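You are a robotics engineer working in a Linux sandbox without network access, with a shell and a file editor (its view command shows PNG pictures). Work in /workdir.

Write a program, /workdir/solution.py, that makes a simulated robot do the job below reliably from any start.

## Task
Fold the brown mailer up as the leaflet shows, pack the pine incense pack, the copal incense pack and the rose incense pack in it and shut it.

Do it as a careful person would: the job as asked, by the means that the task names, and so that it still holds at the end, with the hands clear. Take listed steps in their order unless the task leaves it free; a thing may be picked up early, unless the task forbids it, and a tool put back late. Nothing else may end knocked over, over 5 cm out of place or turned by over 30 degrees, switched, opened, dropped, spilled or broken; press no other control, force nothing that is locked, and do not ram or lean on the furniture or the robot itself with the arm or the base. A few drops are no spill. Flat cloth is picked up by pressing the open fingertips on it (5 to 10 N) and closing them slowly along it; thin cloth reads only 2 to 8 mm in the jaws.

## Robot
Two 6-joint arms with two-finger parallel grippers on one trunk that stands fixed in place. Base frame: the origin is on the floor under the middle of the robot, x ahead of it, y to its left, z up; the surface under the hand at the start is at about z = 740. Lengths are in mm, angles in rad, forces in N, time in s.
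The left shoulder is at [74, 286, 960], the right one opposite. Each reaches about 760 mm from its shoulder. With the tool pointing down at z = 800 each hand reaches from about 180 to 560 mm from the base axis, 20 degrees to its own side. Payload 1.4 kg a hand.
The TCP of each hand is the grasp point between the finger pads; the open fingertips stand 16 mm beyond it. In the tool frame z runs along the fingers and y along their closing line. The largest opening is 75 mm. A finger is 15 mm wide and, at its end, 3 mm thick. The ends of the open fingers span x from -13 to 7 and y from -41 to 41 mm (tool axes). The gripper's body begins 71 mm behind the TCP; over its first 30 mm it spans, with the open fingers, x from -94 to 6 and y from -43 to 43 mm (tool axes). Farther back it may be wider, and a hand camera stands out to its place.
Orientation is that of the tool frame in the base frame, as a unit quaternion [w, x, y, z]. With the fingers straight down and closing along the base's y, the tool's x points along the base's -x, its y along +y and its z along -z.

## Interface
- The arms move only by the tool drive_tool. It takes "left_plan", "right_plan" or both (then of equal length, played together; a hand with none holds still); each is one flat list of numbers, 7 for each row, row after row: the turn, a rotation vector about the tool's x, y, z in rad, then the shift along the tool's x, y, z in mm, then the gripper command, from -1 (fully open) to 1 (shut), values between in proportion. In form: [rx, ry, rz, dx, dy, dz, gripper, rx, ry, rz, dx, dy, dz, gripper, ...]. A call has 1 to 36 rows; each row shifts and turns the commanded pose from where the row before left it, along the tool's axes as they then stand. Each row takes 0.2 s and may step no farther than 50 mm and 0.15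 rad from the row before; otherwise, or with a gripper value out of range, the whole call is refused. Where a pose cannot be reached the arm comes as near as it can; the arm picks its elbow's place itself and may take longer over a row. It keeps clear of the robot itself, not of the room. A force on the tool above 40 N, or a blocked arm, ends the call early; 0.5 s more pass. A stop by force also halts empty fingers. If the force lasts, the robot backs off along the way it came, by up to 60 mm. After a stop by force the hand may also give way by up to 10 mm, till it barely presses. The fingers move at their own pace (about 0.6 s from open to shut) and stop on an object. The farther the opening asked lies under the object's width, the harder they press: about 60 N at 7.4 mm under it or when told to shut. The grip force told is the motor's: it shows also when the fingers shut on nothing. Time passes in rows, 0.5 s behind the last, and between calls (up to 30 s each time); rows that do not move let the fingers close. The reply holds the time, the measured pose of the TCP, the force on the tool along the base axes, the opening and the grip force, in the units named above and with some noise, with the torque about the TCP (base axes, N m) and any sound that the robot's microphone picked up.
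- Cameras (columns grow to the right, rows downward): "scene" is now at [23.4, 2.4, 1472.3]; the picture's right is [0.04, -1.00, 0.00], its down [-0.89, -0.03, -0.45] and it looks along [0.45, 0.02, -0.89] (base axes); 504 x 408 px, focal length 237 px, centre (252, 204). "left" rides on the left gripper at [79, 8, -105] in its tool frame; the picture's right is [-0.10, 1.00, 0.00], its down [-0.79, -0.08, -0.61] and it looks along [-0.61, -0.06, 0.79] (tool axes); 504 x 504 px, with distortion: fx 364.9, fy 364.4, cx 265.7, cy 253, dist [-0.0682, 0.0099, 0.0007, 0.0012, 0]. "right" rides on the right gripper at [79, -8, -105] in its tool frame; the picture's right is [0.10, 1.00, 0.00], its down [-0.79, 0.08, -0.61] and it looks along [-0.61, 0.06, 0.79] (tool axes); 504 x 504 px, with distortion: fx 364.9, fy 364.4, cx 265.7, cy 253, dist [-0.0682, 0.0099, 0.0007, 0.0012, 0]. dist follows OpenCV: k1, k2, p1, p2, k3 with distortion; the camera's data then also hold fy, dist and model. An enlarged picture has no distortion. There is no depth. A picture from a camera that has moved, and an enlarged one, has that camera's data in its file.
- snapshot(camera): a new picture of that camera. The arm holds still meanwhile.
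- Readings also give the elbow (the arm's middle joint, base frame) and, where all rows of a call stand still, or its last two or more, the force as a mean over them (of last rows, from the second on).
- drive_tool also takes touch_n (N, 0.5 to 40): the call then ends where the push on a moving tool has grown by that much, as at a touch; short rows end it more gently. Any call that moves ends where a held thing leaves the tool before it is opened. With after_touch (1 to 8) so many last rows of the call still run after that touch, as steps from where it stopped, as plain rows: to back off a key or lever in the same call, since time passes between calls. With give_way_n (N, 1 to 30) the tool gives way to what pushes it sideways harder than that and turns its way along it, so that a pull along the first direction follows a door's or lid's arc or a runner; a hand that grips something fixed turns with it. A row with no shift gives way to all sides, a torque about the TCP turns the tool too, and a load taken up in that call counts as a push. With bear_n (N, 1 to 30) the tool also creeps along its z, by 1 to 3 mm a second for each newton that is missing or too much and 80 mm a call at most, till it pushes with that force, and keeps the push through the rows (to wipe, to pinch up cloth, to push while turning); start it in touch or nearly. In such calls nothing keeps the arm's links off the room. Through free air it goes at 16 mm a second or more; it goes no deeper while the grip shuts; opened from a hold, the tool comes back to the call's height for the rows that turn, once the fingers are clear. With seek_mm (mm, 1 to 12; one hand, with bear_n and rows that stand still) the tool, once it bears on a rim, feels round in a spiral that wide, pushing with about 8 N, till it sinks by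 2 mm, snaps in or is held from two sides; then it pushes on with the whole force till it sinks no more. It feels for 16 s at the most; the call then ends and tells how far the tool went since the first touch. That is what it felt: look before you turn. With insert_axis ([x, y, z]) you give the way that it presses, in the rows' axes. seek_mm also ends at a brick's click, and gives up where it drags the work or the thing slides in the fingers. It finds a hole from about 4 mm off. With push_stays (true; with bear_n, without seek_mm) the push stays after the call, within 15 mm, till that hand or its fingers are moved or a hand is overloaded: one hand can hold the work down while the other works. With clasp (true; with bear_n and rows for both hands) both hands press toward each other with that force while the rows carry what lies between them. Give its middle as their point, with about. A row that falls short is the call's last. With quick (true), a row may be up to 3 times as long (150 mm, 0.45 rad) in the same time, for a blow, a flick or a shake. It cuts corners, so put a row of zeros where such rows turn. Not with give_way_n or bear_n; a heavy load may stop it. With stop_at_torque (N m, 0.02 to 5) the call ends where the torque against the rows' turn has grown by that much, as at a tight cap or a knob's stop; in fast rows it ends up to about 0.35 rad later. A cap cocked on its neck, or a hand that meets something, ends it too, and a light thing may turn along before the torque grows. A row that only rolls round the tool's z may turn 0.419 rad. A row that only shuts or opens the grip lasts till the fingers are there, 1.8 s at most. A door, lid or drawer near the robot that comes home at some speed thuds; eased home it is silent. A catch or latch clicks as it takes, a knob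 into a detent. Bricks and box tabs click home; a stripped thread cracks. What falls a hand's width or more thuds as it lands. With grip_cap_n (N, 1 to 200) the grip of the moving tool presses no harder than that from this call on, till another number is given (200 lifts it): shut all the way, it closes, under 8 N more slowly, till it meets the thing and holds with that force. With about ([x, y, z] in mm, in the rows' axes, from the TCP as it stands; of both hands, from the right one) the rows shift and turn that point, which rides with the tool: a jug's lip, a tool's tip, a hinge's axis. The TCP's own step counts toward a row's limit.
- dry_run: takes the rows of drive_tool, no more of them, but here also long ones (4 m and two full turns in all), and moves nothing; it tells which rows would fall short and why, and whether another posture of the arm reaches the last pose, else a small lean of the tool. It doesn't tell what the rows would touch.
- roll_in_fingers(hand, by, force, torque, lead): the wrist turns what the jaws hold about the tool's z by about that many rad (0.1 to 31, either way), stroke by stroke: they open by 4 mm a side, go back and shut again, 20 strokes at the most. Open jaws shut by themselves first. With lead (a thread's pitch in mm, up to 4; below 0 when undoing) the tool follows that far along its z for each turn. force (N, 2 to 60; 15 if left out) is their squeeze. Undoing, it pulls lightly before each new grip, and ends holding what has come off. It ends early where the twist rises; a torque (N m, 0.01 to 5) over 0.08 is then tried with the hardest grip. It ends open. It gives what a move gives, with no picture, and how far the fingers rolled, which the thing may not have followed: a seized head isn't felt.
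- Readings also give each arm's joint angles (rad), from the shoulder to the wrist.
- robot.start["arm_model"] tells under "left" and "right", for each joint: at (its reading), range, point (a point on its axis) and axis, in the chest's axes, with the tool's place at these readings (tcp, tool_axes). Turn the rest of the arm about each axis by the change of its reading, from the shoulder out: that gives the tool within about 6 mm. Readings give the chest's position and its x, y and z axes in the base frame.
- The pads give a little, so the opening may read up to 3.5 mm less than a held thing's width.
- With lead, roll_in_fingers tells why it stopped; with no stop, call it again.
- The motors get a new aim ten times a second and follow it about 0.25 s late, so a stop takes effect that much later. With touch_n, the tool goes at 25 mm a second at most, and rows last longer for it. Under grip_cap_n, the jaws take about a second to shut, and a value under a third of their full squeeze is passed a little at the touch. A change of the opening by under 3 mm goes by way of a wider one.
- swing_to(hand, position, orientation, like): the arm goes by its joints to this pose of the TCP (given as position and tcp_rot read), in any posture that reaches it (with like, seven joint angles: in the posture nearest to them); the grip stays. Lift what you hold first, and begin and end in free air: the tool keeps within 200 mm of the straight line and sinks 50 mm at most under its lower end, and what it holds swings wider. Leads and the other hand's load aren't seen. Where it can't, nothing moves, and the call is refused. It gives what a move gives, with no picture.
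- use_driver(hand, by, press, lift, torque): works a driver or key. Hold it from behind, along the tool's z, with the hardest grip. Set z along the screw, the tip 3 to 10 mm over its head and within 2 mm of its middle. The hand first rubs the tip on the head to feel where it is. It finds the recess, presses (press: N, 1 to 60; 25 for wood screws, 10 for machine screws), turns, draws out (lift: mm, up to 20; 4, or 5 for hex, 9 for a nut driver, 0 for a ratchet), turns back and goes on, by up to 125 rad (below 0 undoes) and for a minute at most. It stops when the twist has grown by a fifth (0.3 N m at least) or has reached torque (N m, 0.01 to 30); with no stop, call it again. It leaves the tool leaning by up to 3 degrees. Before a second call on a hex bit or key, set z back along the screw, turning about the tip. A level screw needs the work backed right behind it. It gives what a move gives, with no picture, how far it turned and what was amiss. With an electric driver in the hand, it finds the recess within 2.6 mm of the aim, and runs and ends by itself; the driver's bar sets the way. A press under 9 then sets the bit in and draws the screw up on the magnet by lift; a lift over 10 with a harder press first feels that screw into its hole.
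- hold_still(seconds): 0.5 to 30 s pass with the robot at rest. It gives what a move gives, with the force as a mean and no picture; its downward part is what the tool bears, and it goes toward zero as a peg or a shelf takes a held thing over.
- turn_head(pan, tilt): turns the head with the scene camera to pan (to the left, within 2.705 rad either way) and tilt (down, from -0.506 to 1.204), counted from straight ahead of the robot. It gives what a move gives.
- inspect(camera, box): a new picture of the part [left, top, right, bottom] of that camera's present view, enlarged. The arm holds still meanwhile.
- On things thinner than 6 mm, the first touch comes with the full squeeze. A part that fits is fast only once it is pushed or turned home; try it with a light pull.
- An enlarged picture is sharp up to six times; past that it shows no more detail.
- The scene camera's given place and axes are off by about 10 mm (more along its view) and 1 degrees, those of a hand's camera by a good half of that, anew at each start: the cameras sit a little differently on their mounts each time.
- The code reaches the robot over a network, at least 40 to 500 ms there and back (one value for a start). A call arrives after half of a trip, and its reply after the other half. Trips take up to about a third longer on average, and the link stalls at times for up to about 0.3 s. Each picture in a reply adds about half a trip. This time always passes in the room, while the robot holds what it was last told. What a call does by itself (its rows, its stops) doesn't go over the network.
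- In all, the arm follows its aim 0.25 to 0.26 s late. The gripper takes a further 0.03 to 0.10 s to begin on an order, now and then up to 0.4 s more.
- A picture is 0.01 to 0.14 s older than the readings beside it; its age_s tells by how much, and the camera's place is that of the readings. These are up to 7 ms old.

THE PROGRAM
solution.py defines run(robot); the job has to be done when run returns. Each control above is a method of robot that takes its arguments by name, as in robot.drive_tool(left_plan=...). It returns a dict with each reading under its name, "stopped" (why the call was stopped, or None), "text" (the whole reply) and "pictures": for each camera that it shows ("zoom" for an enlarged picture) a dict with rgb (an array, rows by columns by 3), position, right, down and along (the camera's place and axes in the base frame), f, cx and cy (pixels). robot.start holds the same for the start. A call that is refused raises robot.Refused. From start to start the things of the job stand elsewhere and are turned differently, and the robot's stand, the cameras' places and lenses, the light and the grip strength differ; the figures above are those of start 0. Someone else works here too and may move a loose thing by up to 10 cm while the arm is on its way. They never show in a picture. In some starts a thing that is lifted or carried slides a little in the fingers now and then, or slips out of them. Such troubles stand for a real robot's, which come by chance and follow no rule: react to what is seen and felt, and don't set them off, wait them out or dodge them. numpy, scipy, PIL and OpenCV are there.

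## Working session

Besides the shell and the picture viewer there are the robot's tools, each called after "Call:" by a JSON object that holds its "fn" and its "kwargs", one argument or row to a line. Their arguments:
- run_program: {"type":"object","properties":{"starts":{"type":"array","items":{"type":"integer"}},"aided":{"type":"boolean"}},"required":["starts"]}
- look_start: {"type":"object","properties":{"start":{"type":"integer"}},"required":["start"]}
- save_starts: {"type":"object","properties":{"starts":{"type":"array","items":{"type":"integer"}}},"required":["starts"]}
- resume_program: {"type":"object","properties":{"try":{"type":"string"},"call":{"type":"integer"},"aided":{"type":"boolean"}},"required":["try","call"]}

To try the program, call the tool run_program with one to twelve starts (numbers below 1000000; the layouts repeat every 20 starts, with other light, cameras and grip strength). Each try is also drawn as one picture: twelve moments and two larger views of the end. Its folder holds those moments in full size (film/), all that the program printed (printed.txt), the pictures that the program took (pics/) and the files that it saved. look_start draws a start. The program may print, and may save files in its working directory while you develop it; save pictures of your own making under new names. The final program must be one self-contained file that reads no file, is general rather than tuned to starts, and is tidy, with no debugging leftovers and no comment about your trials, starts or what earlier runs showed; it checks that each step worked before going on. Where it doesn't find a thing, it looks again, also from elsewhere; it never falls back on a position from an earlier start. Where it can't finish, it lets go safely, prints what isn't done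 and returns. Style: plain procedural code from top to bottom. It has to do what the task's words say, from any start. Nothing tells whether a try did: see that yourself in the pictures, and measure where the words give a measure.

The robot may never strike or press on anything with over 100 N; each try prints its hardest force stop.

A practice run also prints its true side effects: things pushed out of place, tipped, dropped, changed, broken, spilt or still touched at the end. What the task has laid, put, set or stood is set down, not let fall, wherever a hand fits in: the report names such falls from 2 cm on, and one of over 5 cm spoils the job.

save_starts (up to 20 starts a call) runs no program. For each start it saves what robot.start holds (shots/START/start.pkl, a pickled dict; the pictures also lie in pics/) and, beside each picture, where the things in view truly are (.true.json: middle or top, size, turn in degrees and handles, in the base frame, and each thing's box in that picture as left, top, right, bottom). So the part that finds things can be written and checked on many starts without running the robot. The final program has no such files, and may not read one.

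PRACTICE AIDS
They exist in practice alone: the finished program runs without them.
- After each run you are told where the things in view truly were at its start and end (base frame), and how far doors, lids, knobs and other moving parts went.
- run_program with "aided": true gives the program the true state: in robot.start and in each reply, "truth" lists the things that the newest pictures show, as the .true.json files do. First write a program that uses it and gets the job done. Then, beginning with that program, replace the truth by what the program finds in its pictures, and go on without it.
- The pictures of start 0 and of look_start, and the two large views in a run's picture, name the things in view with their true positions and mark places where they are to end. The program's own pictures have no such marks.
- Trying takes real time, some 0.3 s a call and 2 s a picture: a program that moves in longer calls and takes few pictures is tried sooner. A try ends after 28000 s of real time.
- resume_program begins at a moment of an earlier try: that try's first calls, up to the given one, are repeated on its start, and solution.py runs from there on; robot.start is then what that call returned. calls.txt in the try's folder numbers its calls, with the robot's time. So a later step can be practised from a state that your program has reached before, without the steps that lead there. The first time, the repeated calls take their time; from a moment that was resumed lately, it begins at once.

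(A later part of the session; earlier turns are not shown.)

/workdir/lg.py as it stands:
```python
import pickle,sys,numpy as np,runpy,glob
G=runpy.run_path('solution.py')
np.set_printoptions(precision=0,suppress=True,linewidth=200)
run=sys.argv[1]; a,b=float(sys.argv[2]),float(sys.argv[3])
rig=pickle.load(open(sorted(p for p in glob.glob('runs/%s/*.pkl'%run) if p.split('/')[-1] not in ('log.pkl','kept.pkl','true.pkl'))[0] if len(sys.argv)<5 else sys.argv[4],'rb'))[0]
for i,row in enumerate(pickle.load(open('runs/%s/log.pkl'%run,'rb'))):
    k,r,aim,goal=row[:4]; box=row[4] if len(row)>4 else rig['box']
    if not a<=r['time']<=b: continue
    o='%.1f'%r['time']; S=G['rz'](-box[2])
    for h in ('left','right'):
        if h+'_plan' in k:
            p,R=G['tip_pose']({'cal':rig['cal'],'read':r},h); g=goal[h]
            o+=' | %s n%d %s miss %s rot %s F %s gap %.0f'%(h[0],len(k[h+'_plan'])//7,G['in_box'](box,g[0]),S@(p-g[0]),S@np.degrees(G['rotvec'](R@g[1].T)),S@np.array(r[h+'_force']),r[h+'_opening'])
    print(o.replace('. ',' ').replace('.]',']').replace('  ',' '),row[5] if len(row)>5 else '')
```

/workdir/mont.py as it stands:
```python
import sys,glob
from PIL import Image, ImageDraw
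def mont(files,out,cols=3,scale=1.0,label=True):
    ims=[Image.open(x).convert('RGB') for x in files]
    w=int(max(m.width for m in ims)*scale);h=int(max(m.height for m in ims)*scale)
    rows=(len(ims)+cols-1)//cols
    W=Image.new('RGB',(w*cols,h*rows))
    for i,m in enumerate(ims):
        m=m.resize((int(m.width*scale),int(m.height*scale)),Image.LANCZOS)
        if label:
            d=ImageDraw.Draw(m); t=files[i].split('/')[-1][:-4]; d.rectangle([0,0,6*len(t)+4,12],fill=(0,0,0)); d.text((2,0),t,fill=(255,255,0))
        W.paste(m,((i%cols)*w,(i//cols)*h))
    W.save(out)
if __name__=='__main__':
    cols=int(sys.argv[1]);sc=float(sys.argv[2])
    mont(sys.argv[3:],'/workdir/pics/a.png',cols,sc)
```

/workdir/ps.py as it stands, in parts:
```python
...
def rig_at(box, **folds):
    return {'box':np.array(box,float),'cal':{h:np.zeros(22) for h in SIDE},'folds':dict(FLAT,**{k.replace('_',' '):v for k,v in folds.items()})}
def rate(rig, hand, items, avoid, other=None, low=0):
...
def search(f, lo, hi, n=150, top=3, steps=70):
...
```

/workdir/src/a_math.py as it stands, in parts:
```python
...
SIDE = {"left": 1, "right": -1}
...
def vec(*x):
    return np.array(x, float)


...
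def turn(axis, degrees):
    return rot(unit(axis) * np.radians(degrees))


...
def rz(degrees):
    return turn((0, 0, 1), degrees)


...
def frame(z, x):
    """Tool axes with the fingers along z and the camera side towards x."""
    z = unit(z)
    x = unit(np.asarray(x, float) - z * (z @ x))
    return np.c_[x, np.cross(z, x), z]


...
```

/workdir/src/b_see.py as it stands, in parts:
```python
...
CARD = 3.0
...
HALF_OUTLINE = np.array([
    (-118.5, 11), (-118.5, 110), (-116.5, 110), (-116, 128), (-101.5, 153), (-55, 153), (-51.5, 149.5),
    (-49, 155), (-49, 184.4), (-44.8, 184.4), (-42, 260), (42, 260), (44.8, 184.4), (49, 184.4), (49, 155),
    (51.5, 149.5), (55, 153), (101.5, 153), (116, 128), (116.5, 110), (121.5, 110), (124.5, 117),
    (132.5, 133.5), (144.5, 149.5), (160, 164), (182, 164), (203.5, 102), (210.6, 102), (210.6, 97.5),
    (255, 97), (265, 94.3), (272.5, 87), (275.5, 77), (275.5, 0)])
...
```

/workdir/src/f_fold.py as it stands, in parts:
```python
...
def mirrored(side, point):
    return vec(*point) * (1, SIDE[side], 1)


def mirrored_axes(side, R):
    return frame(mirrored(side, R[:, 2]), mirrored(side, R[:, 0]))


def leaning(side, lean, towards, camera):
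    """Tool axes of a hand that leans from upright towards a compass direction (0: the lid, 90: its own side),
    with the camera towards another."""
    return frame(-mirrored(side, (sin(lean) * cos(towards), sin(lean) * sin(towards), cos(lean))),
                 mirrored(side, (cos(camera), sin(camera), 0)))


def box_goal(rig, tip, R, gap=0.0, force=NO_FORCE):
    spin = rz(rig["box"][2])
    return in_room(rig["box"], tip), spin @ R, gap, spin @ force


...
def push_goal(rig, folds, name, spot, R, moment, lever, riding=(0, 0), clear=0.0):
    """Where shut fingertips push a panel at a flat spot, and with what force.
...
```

```bash
cd /workdir && cat ps.py; python3 lg.py 047_start3 60 110 2>/dev/null | cut -c1-230 | head -40; grep -i -m5 "leant\|forearm" runs/047_start*/printed.txt
```

```text
"""random search for a pusher's attitude: goals(x) -> [(goal, folds)]"""
import numpy as np, fake, sys
from fake import g, check, cloud, panel_dist
globals().update({k:v for k,v in g.items() if not k.startswith('__') and k not in ('check',)})
def rig_at(box, **folds):
    return {'box':np.array(box,float),'cal':{h:np.zeros(22) for h in SIDE},'folds':dict(FLAT,**{k.replace('_',' '):v for k,v in folds.items()})}
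def rate(rig, hand, items, avoid, other=None, low=0):
    o={'plate':99,'reach':99,'table':99,'avoid':99,'arms':99,'pack':99}; h=hand[0]
    for goal,folds in items:
        pose=(goal[0]-goal[1]@TIP,goal[1]); P={hand:pose}; gp={hand:goal[2]}
        if other: P[OTHER[hand]]=(other[0]-other[1]@TIP,other[1]); gp[OTHER[hand]]=other[2]
        c=check(P,gp); c2=check({hand:command_for(rig,hand,goal)},gp) if goal[3].any() else c
        o['plate']=min(o['plate'],c[h+'plate'][0]-8,c2[h+'plate'][0]-8); o['reach']=min(o['reach'],2*c[h+'reach'][0],2*c2[h+'reach'][0])
        if other: o['arms']=min(o['arms'],c['arms'][0]-4)
        X,r,N=cloud(hand,*pose,goal[2]); Xb=in_box(rig['box'],X); far=np.array([n[:6]!='finger' or int(n[6:])>30 for n in N])
        o['table']=min(o['table'],(Xb[:,2]-r)[far].min()-4)
        o['pack']=min(o['pack'],np.maximum(Xb[:,2]-r-18,172-abs(Xb[:,1])-r).min())
        for name in avoid: o['avoid']=min(o['avoid'],(panel_dist(Xb,folds,name)-r).min())
    return o
def search(f, lo, hi, n=150, top=3, steps=70):
    rng=np.random.default_rng(0)
    def ev(x):
        o=f(x); return min(o.values()),x,o
    for b in sorted([ev(rng.uniform(lo,hi)) for _ in range(n)],key=lambda t:-t[0])[:top]:
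        for i in range(steps):
            c=ev(np.clip(b[1]+rng.normal(0,1,len(lo))*(np.array(hi)-lo)*0.08*(1-i/(steps+10)),lo,hi))
            if c[0]>b[0]: b=c
        print('%.0f'%b[0],np.round(b[1]),{k:round(v) for k,v in b[2].items()})
63.1 | r n1 [-77 -46  1] miss [-3 1 -1] rot [-0 0 -0] F [-2 0 24] gap 67 
64.9 | r n6 [-75 -46 12] miss [-2 1 -2] rot [-1 -1 0] F [-7 -1 21] gap 67 
67.2 | r n8 [-69 -46 24] miss [-0 1 -2] rot [-0 -1 1] F [-7 -3 23] gap 66 
68.6 | r n4 [-75 -46 11] miss [-2 1 1] rot [-0 1 -0] F [ 1 3 12] gap 66 
69.6 | r n1 [-75 -46 11] miss [-4 1 1] rot [ 0 1 -0] F [-2 1 10] gap 74 
71.4 | r n6 [-58 -46 100] miss [-1 -2 -5] rot [-0 0 0] F [-4 -3 -1] gap 74 
74.4 | l n12 [-45 346 160] miss [-0 0 -2] rot [ 0 0 -0] F [-1 -1 -1] gap 75 | r n12 [ -21 -333 160] miss [-0 0 -1] rot [-1 -0 0] F [-2 1 -0] gap 74 
79.2 | r n12 [-86 -17 110] miss [ 0 -1 -1] rot [-0 0 -0] F [-1 -1 1] gap 0 
80.6 | r n4 [-86 -17 28] miss [2 1 2] rot [-0 -0 -0] F [-1 -0 2] gap 0 
81.5 | r n1 [-86 -17 28] miss [1 0 0] rot [-0 -0 -0] F [-1 -1 1] gap 0 
82.8 | r n4 [-86 -17  6] miss [-0 -3 -1] rot [-1 -0 -0] F [1 0 7] gap 0 
85.3 | l n9 [209 128 110] miss [-0 1 -1] rot [1 0 0] F [-8 -1 0] gap 0 
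86.5 | l n3 [209 128 19] miss [ 0 1 -1] rot [1 0 0] F [-7 -0 2] gap 0 
87.3 | l n1 [209 128 19] miss [ 1 1 -1] rot [1 0 0] F [2 1 0] gap 0 
88.7 | l n4 [216 86  7] miss [0 1 2] rot [-0 -0 0] F [ 1 -0 0] gap 0 
89.9 | r n3 [-86 -17 40] miss [-2 -3 -4] rot [-0 0 0] F [-1 -1 -3] gap 0 
91.7 | r n6 [ 6 3 40] miss [-1 -0 1] rot [-0 0 -0] F [-1 -3 2] gap 0 
92.5 | r n1 [ 6 3 20] miss [1 2 3] rot [ 0 -0 -0] F [-2 -2 2] gap 0 
93.3 | r n1 [ 6 3 20] miss [-0 0 1] rot [ 0 -0 -0] F [1 0 1] gap 0 
95.1 | r n6 [6 3 6] miss [-2 -4 -4] rot [-1 -0 0] F [-2 -0 22] gap 0 
99.9 | l n21 [ -4 87 155] miss [14 1 -2] rot [ 1 -2 2] F [ 7 0 -1] gap 0 | r n21 [6 3 6] miss [-2 -4 -4] rot [-1 -1 0] F [-2 0 19] gap 0 
100.7 | l n1 [ -4 87 155] miss [ 9 1 -4] rot [ 1 -2 2] F [ 7 -0 -0] gap 0 | r n1 [6 3 6] miss [-1 -3 -4] rot [-1 -1 0] F [-5 1 21] gap 0 
101.5 | l n1 [ -4 87 155] miss [ 6 1 -5] rot [ 1 -1 2] F [8 3 3] gap 0 | r n1 [6 3 6] miss [-0 -3 -4] rot [-1 -1 0] F [-8 -1 20] gap 0 
102.4 | l n1 [ -4 87 155] miss [ 5 1 -5] rot [ 1 -1 2] F [7 2 2] gap 0 | r n1 [6 3 6] miss [-0 -3 -4] rot [-1 -2 1] F [-8 -1 20] gap 0 
104.8 | l n9 [170 86 115] miss [-4 -0 1] rot [ 0 0 -0] F [-5 -0 1] gap 0 | r n9 [6 3 6] miss [-2 -4 -4] rot [-2 -1 1] F [-3 3 19] gap 0 
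106.1 | l n3 [170 196 115] miss [ 0 -2 2] rot [ 0 0 -0] F [-7 -4 3] gap 0 
108.1 | r n7 [ 6  3 110] miss [-3 -4 -6] rot [-1 0 -0] F [ 0 1 -3] gap 0 
   !! the right forearm leant on something, up to 5 N
   !! the right forearm leant on something, up to 5 N
   !! the right forearm leant on something, up to 5 N
```

```bash
cd /workdir && cat > t.py <<'E'
from ps import *
import sys
T=float(sys.argv[1]); X=float(sys.argv[2])
rigs=[rig_at((X,y,T),front=15) for y in (-90,20)]
def worst(os): return {k:min(o[k] for o in os) for k in os[0] if k!='pack'}
def holder(x):
    os=[]
    for rig in rigs:
        goal=box_goal(rig,(x[0],x[1],6),leaning("right",*x[2:5]),0.0,vec(0,0,-17))
        os.append(rate(rig,"right",[(goal,dict(rig["folds"],back=b,lid=11)) for b in (80,100)],["tuck","lid","right wing","front","right back ear"]))
    return worst(os)
print("holder"); search(holder,[-35,-85,10,60,0],[25,10,52,190,220],n=70,top=2,steps=45)
def pusher(x):
    os=[]
    for rig in rigs:
        it=[]
        for b,m in ((6,0),(50,200),(100,300)):
            folds=dict(rig["folds"],back=b,lid=m*.4/13)
            it.append((push_goal(rig,folds,"lid",(211,84),leaning("left",np.interp(b,(6,28),(58,x[0])),np.interp(b,(28,100),x[1:3]),x[3]),m,160,clear=5),folds))
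        os.append(rate(rig,"left",it,[]))
    return worst(os)
print("pusher"); search(pusher,[60,50,40,120],[85,120,120,220],n=40,top=1,steps=40)
E
(python3 t.py 40 306 > o1.txt &  python3 t.py 52 325 > o2.txt; wait); cat o1.txt o2.txt
python3 - <<'E'
exec(open('/workdir/src/a_math.py').read()); exec(open('/workdir/src/b_see.py').read())
W=np.r_[HALF_OUTLINE,HALF_OUTLINE*(1,-1)]
for t in (0,30,40,45,52,60): P=W@rz(t)[:2,:2].T; print(t,P.max(0).round(),P.min(0).round())
E
```

```text
holder
15 [-11. -35.  51. 144. 116.] {'plate': 16, 'reach': 28, 'table': 15, 'avoid': 15, 'arms': 99}
6 [-35. -56.  44. 118. 105.] {'plate': 58, 'reach': 16, 'table': 19, 'avoid': 6, 'arms': 99}
pusher
16 [ 68. 118.  40. 197.] {'plate': 16, 'reach': 18, 'table': 16, 'avoid': 99, 'arms': 99}
holder
19 [-12. -57.  43. 166. 102.] {'plate': 21, 'reach': 20, 'table': 19, 'avoid': 21, 'arms': 99}
13 [-23. -53.  46. 136. 120.] {'plate': 85, 'reach': 24, 'table': 17, 'avoid': 13, 'arms': 99}
pusher
16 [ 75.  50.  44. 130.] {'plate': 50, 'reach': 26, 'table': 16, 'avoid': 99, 'arms': 99}
0 [276. 260.] [-118. -260.]
30 [279. 246.] [-166. -246.]
40 [265. 243.] [-199. -226.]
45 [254. 254.] [-214. -214.]
52 [241. 268.] [-231. -193.]
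60 [246. 279.] [-246. -166.]
```

```bash
cd /workdir && cat > t.py <<'E'
from ps import *
import sys
def worst(os): return {k:min(o[k] for o in os) for k in os[0] if k!='pack'}
def holder(x):
    os=[]
    for rig in rigs:
        goal=box_goal(rig,(x[0],x[1],6),leaning("right",*x[2:5]),0.0,vec(0,0,-17))
        os.append(rate(rig,"right",[(goal,dict(rig["folds"],back=b,lid=11)) for b in (75,97)],["tuck","lid","right wing","front","right back ear"]))
    return worst(os)
def pinch(rig,side,edge,outward,camera,span,angle,back):
    out=vec(*outward,0); spin=turn(np.cross(out,(0,0,1)),angle); inner=vec(*edge,CARD)-out*span
    R=spin@turn(np.cross((0,0,1),(*camera,0)),back)@frame((0,0,-1),(*camera,0))
    return box_goal(rig,mirrored(side,inner+spin@out*(span-3)/2),mirrored_axes(side,R),span,vec(0,0,-24))
if sys.argv[1]=='a':
    rigs=[rig_at((296,y,0)) for y in (-70,60)]
    print("holder"); search(holder,[-35,-95,10,60,0],[25,10,52,190,220],n=70,top=3,steps=45)
else:
    for y in (-90,-40,0,60):
        for back in (0,14,24):
            rig=rig_at((296,y,0)); print('wing',y,back,{k:round(v) for k,v in rate(rig,"left",[(pinch(rig,"left",(169,164),(0,1),(-1,0),62,a,back),rig["folds"]) for a in (0,42)],[]).items()})
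    for y in (-90,0,60):
      for side in ("right",):
        for v,back in ((50,0),(90,0),(90,14),(90,24)):
            rig=rig_at((376,y,0),back=52,lid=2); print('F',y,v,back,{k:round(v) for k,v in rate(rig,side,[(pinch(rig,side,(-118.5,v),(-1,0),(0,1),69,a,back),rig["folds"]) for a in (0,40)],["back","lid","tuck",side+" wing",side+" back ear"]).items()})
    for y in (-90,60):
      for side in SIDE:
        for back in (0,14):
            rig=rig_at((376,y,0),back=54,lid=2,front=15,left_wing=30); print('strip',y,side,back,{k:round(v) for k,v in rate(rig,side,[(pinch(rig,side,(-26,260),(0,1),(-1,0),69,a,back),rig["folds"]) for a in (0,48)],["back","lid","tuck","front",side+" front ear",side+" wing",side+" back ear"]).items()})
E
(python3 t.py a > o1.txt &  python3 t.py b > o2.txt; wait); cat o1.txt o2.txt
```

```text
holder
6 [  4.   2.  30. 190. 107.] {'plate': 6, 'reach': 99, 'table': 25, 'avoid': 6, 'arms': 99}
-3 [ 14. -95.  52.  60. 169.] {'plate': 99, 'reach': 66, 'table': 10, 'avoid': -3, 'arms': 99}
-4 [  3. -38.  23. 166.  70.] {'plate': -4, 'reach': 62, 'table': 27, 'avoid': -4, 'arms': 99}
wing -90 0 {'plate': 99, 'reach': -38, 'table': 16, 'avoid': 99, 'arms': 99, 'pack': 5}
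wing -90 14 {'plate': 99, 'reach': -21, 'table': 15, 'avoid': 99, 'arms': 99, 'pack': 5}
wing -90 24 {'plate': 97, 'reach': -7, 'table': 13, 'avoid': 99, 'arms': 99, 'pack': 4}
wing -40 0 {'plate': 99, 'reach': -34, 'table': 16, 'avoid': 99, 'arms': 99, 'pack': 5}
wing -40 14 {'plate': 99, 'reach': -15, 'table': 15, 'avoid': 99, 'arms': 99, 'pack': 5}
wing -40 24 {'plate': 97, 'reach': 35, 'table': 13, 'avoid': 99, 'arms': 99, 'pack': 4}
wing 0 0 {'plate': 99, 'reach': -30, 'table': 16, 'avoid': 99, 'arms': 99, 'pack': 5}
wing 0 14 {'plate': 99, 'reach': 16, 'table': 15, 'avoid': 99, 'arms': 99, 'pack': 5}
wing 0 24 {'plate': 95, 'reach': 62, 'table': 13, 'avoid': 99, 'arms': 99, 'pack': 4}
wing 60 0 {'plate': 99, 'reach': -24, 'table': 16, 'avoid': 99, 'arms': 99, 'pack': 5}
wing 60 14 {'plate': 99, 'reach': 54, 'table': 15, 'avoid': 99, 'arms': 99, 'pack': 5}
wing 60 24 {'plate': 93, 'reach': 81, 'table': 13, 'avoid': 99, 'arms': 99, 'pack': 4}
F -90 50 0 {'plate': 45, 'reach': 17, 'table': 17, 'avoid': -4, 'arms': 99, 'pack': 81}
F -90 90 0 {'plate': 45, 'reach': 21, 'table': 17, 'avoid': -6, 'arms': 99, 'pack': 76}
F -90 90 14 {'plate': 34, 'reach': 31, 'table': 15, 'avoid': -8, 'arms': 99, 'pack': 54}
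F -90 90 24 {'plate': 29, 'reach': 37, 'table': 13, 'avoid': -9, 'arms': 99, 'pack': 40}
F 0 50 0 {'plate': 46, 'reach': -2, 'table': 17, 'avoid': 0, 'arms': 99, 'pack': 81}
F 0 90 0 {'plate': 46, 'reach': 8, 'table': 17, 'avoid': -2, 'arms': 99, 'pack': 76}
F 0 90 14 {'plate': 35, 'reach': 29, 'table': 15, 'avoid': -4, 'arms': 99, 'pack': 54}
F 0 90 24 {'plate': 27, 'reach': 43, 'table': 13, 'avoid': -4, 'arms': 99, 'pack': 40}
F 60 50 0 {'plate': 46, 'reach': -40, 'table': 17, 'avoid': 7, 'arms': 99, 'pack': 81}
F 60 90 0 {'plate': 46, 'reach': -10, 'table': 17, 'avoid': 2, 'arms': 99, 'pack': 76}
F 60 90 14 {'plate': 35, 'reach': 22, 'table': 15, 'avoid': 0, 'arms': 99, 'pack': 54}
F 60 90 24 {'plate': 27, 'reach': 44, 'table': 13, 'avoid': 0, 'arms': 99, 'pack': 40}
strip -90 left 0 {'plate': 70, 'reach': -5, 'table': 13, 'avoid': 10, 'arms': 99, 'pack': -9}
strip -90 left 14 {'plate': 22, 'reach': 27, 'table': 12, 'avoid': 17, 'arms': 99, 'pack': -11}
strip -90 right 0 {'plate': 72, 'reach': 71, 'table': 13, 'avoid': 2, 'arms': 99, 'pack': -9}
strip -90 right 14 {'plate': 20, 'reach': 75, 'table': 12, 'avoid': 17, 'arms': 99, 'pack': -11}
strip 60 left 0 {'plate': 72, 'reach': 59, 'table': 13, 'avoid': 3, 'arms': 99, 'pack': -9}
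strip 60 left 14 {'plate': 20, 'reach': 75, 'table': 12, 'avoid': 17, 'arms': 99, 'pack': -11}
strip 60 right 0 {'plate': 70, 'reach': 10, 'table': 13, 'avoid': 8, 'arms': 99, 'pack': -9}
strip 60 right 14 {'plate': 22, 'reach': 42, 'table': 12, 'avoid': 17, 'arms': 99, 'pack': -11}
```

```bash
cd /workdir; ls runs/059_start3/pics/*right.png runs/060_start3/pics/*left.png | tail -12; python3 mont.py 4 0.7 $(ls runs/059_start3/pics/*right.png | tail -6) $(ls runs/060_start3/pics/*left.png | tail -2)
```

```text
runs/059_start3/pics/279_right.png
runs/059_start3/pics/286_right.png
runs/059_start3/pics/290_right.png
runs/059_start3/pics/299_right.png
runs/059_start3/pics/305_right.png
runs/059_start3/pics/309_right.png
runs/060_start3/pics/336_left.png
runs/060_start3/pics/342_left.png
runs/060_start3/pics/347_left.png
```

View /workdir/pics/a.png

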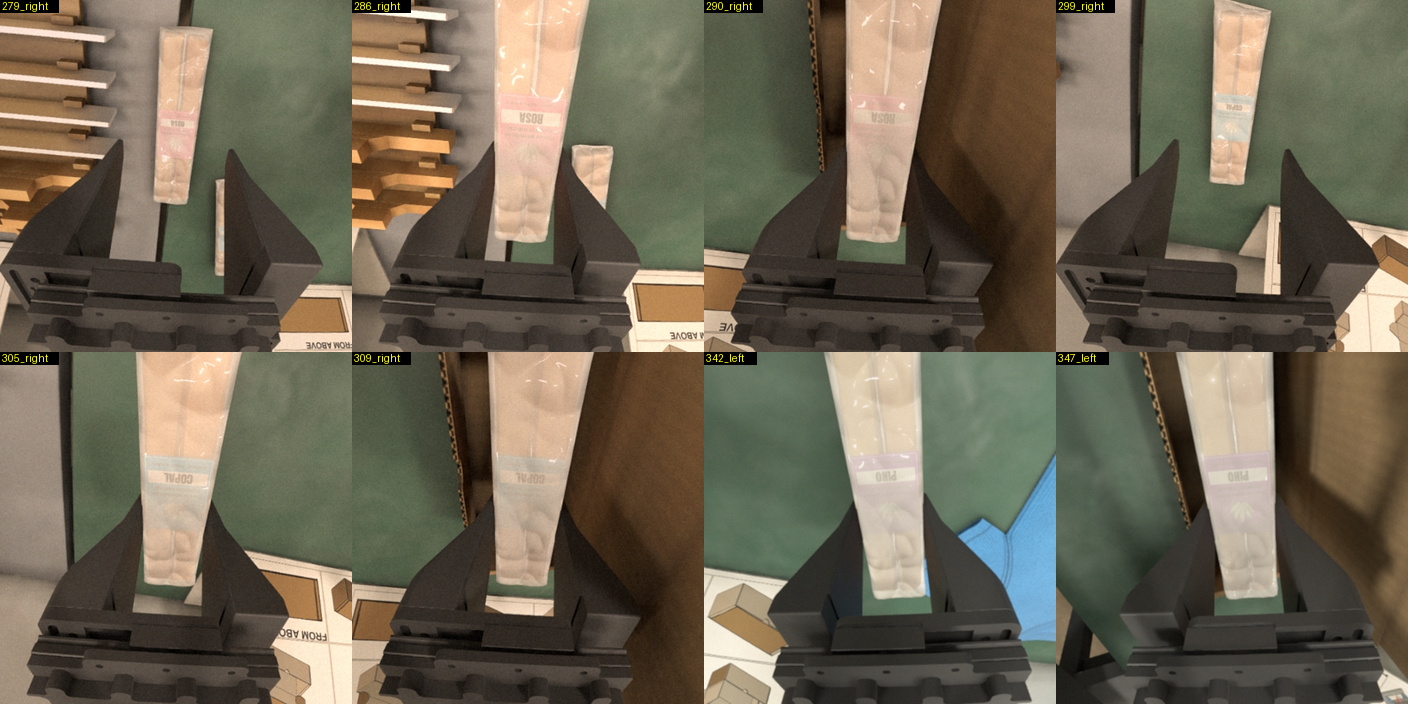

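```bash
cd /workdir && ls && wc -l src/*.py
```

```text
__pycache__
cal0.py
clr.py
clrfit.py
e.py
e_lid.py
fake.py
geo.py
hs.py
k0.py
kin.py
lg.py
lt.py
mk.sh
mont.py
o1.txt
o2.txt
ov.py
pics
pk.py
pk2.py
plan.py
ps.py
rect.py
runs
shots
solution.py
src
start0
state
t.py
t5.py
tab.py
vis0.py
vt.py
  140 src/a_math.py
  235 src/b_see.py
  265 src/c_arm.py
   83 src/d_cal.py
  114 src/dev.py
  106 src/e_track.py
  407 src/f_fold.py
   59 src/g_packsee.py
   54 src/h_pack.py
  126 src/i_shut.py
 1589 total
```

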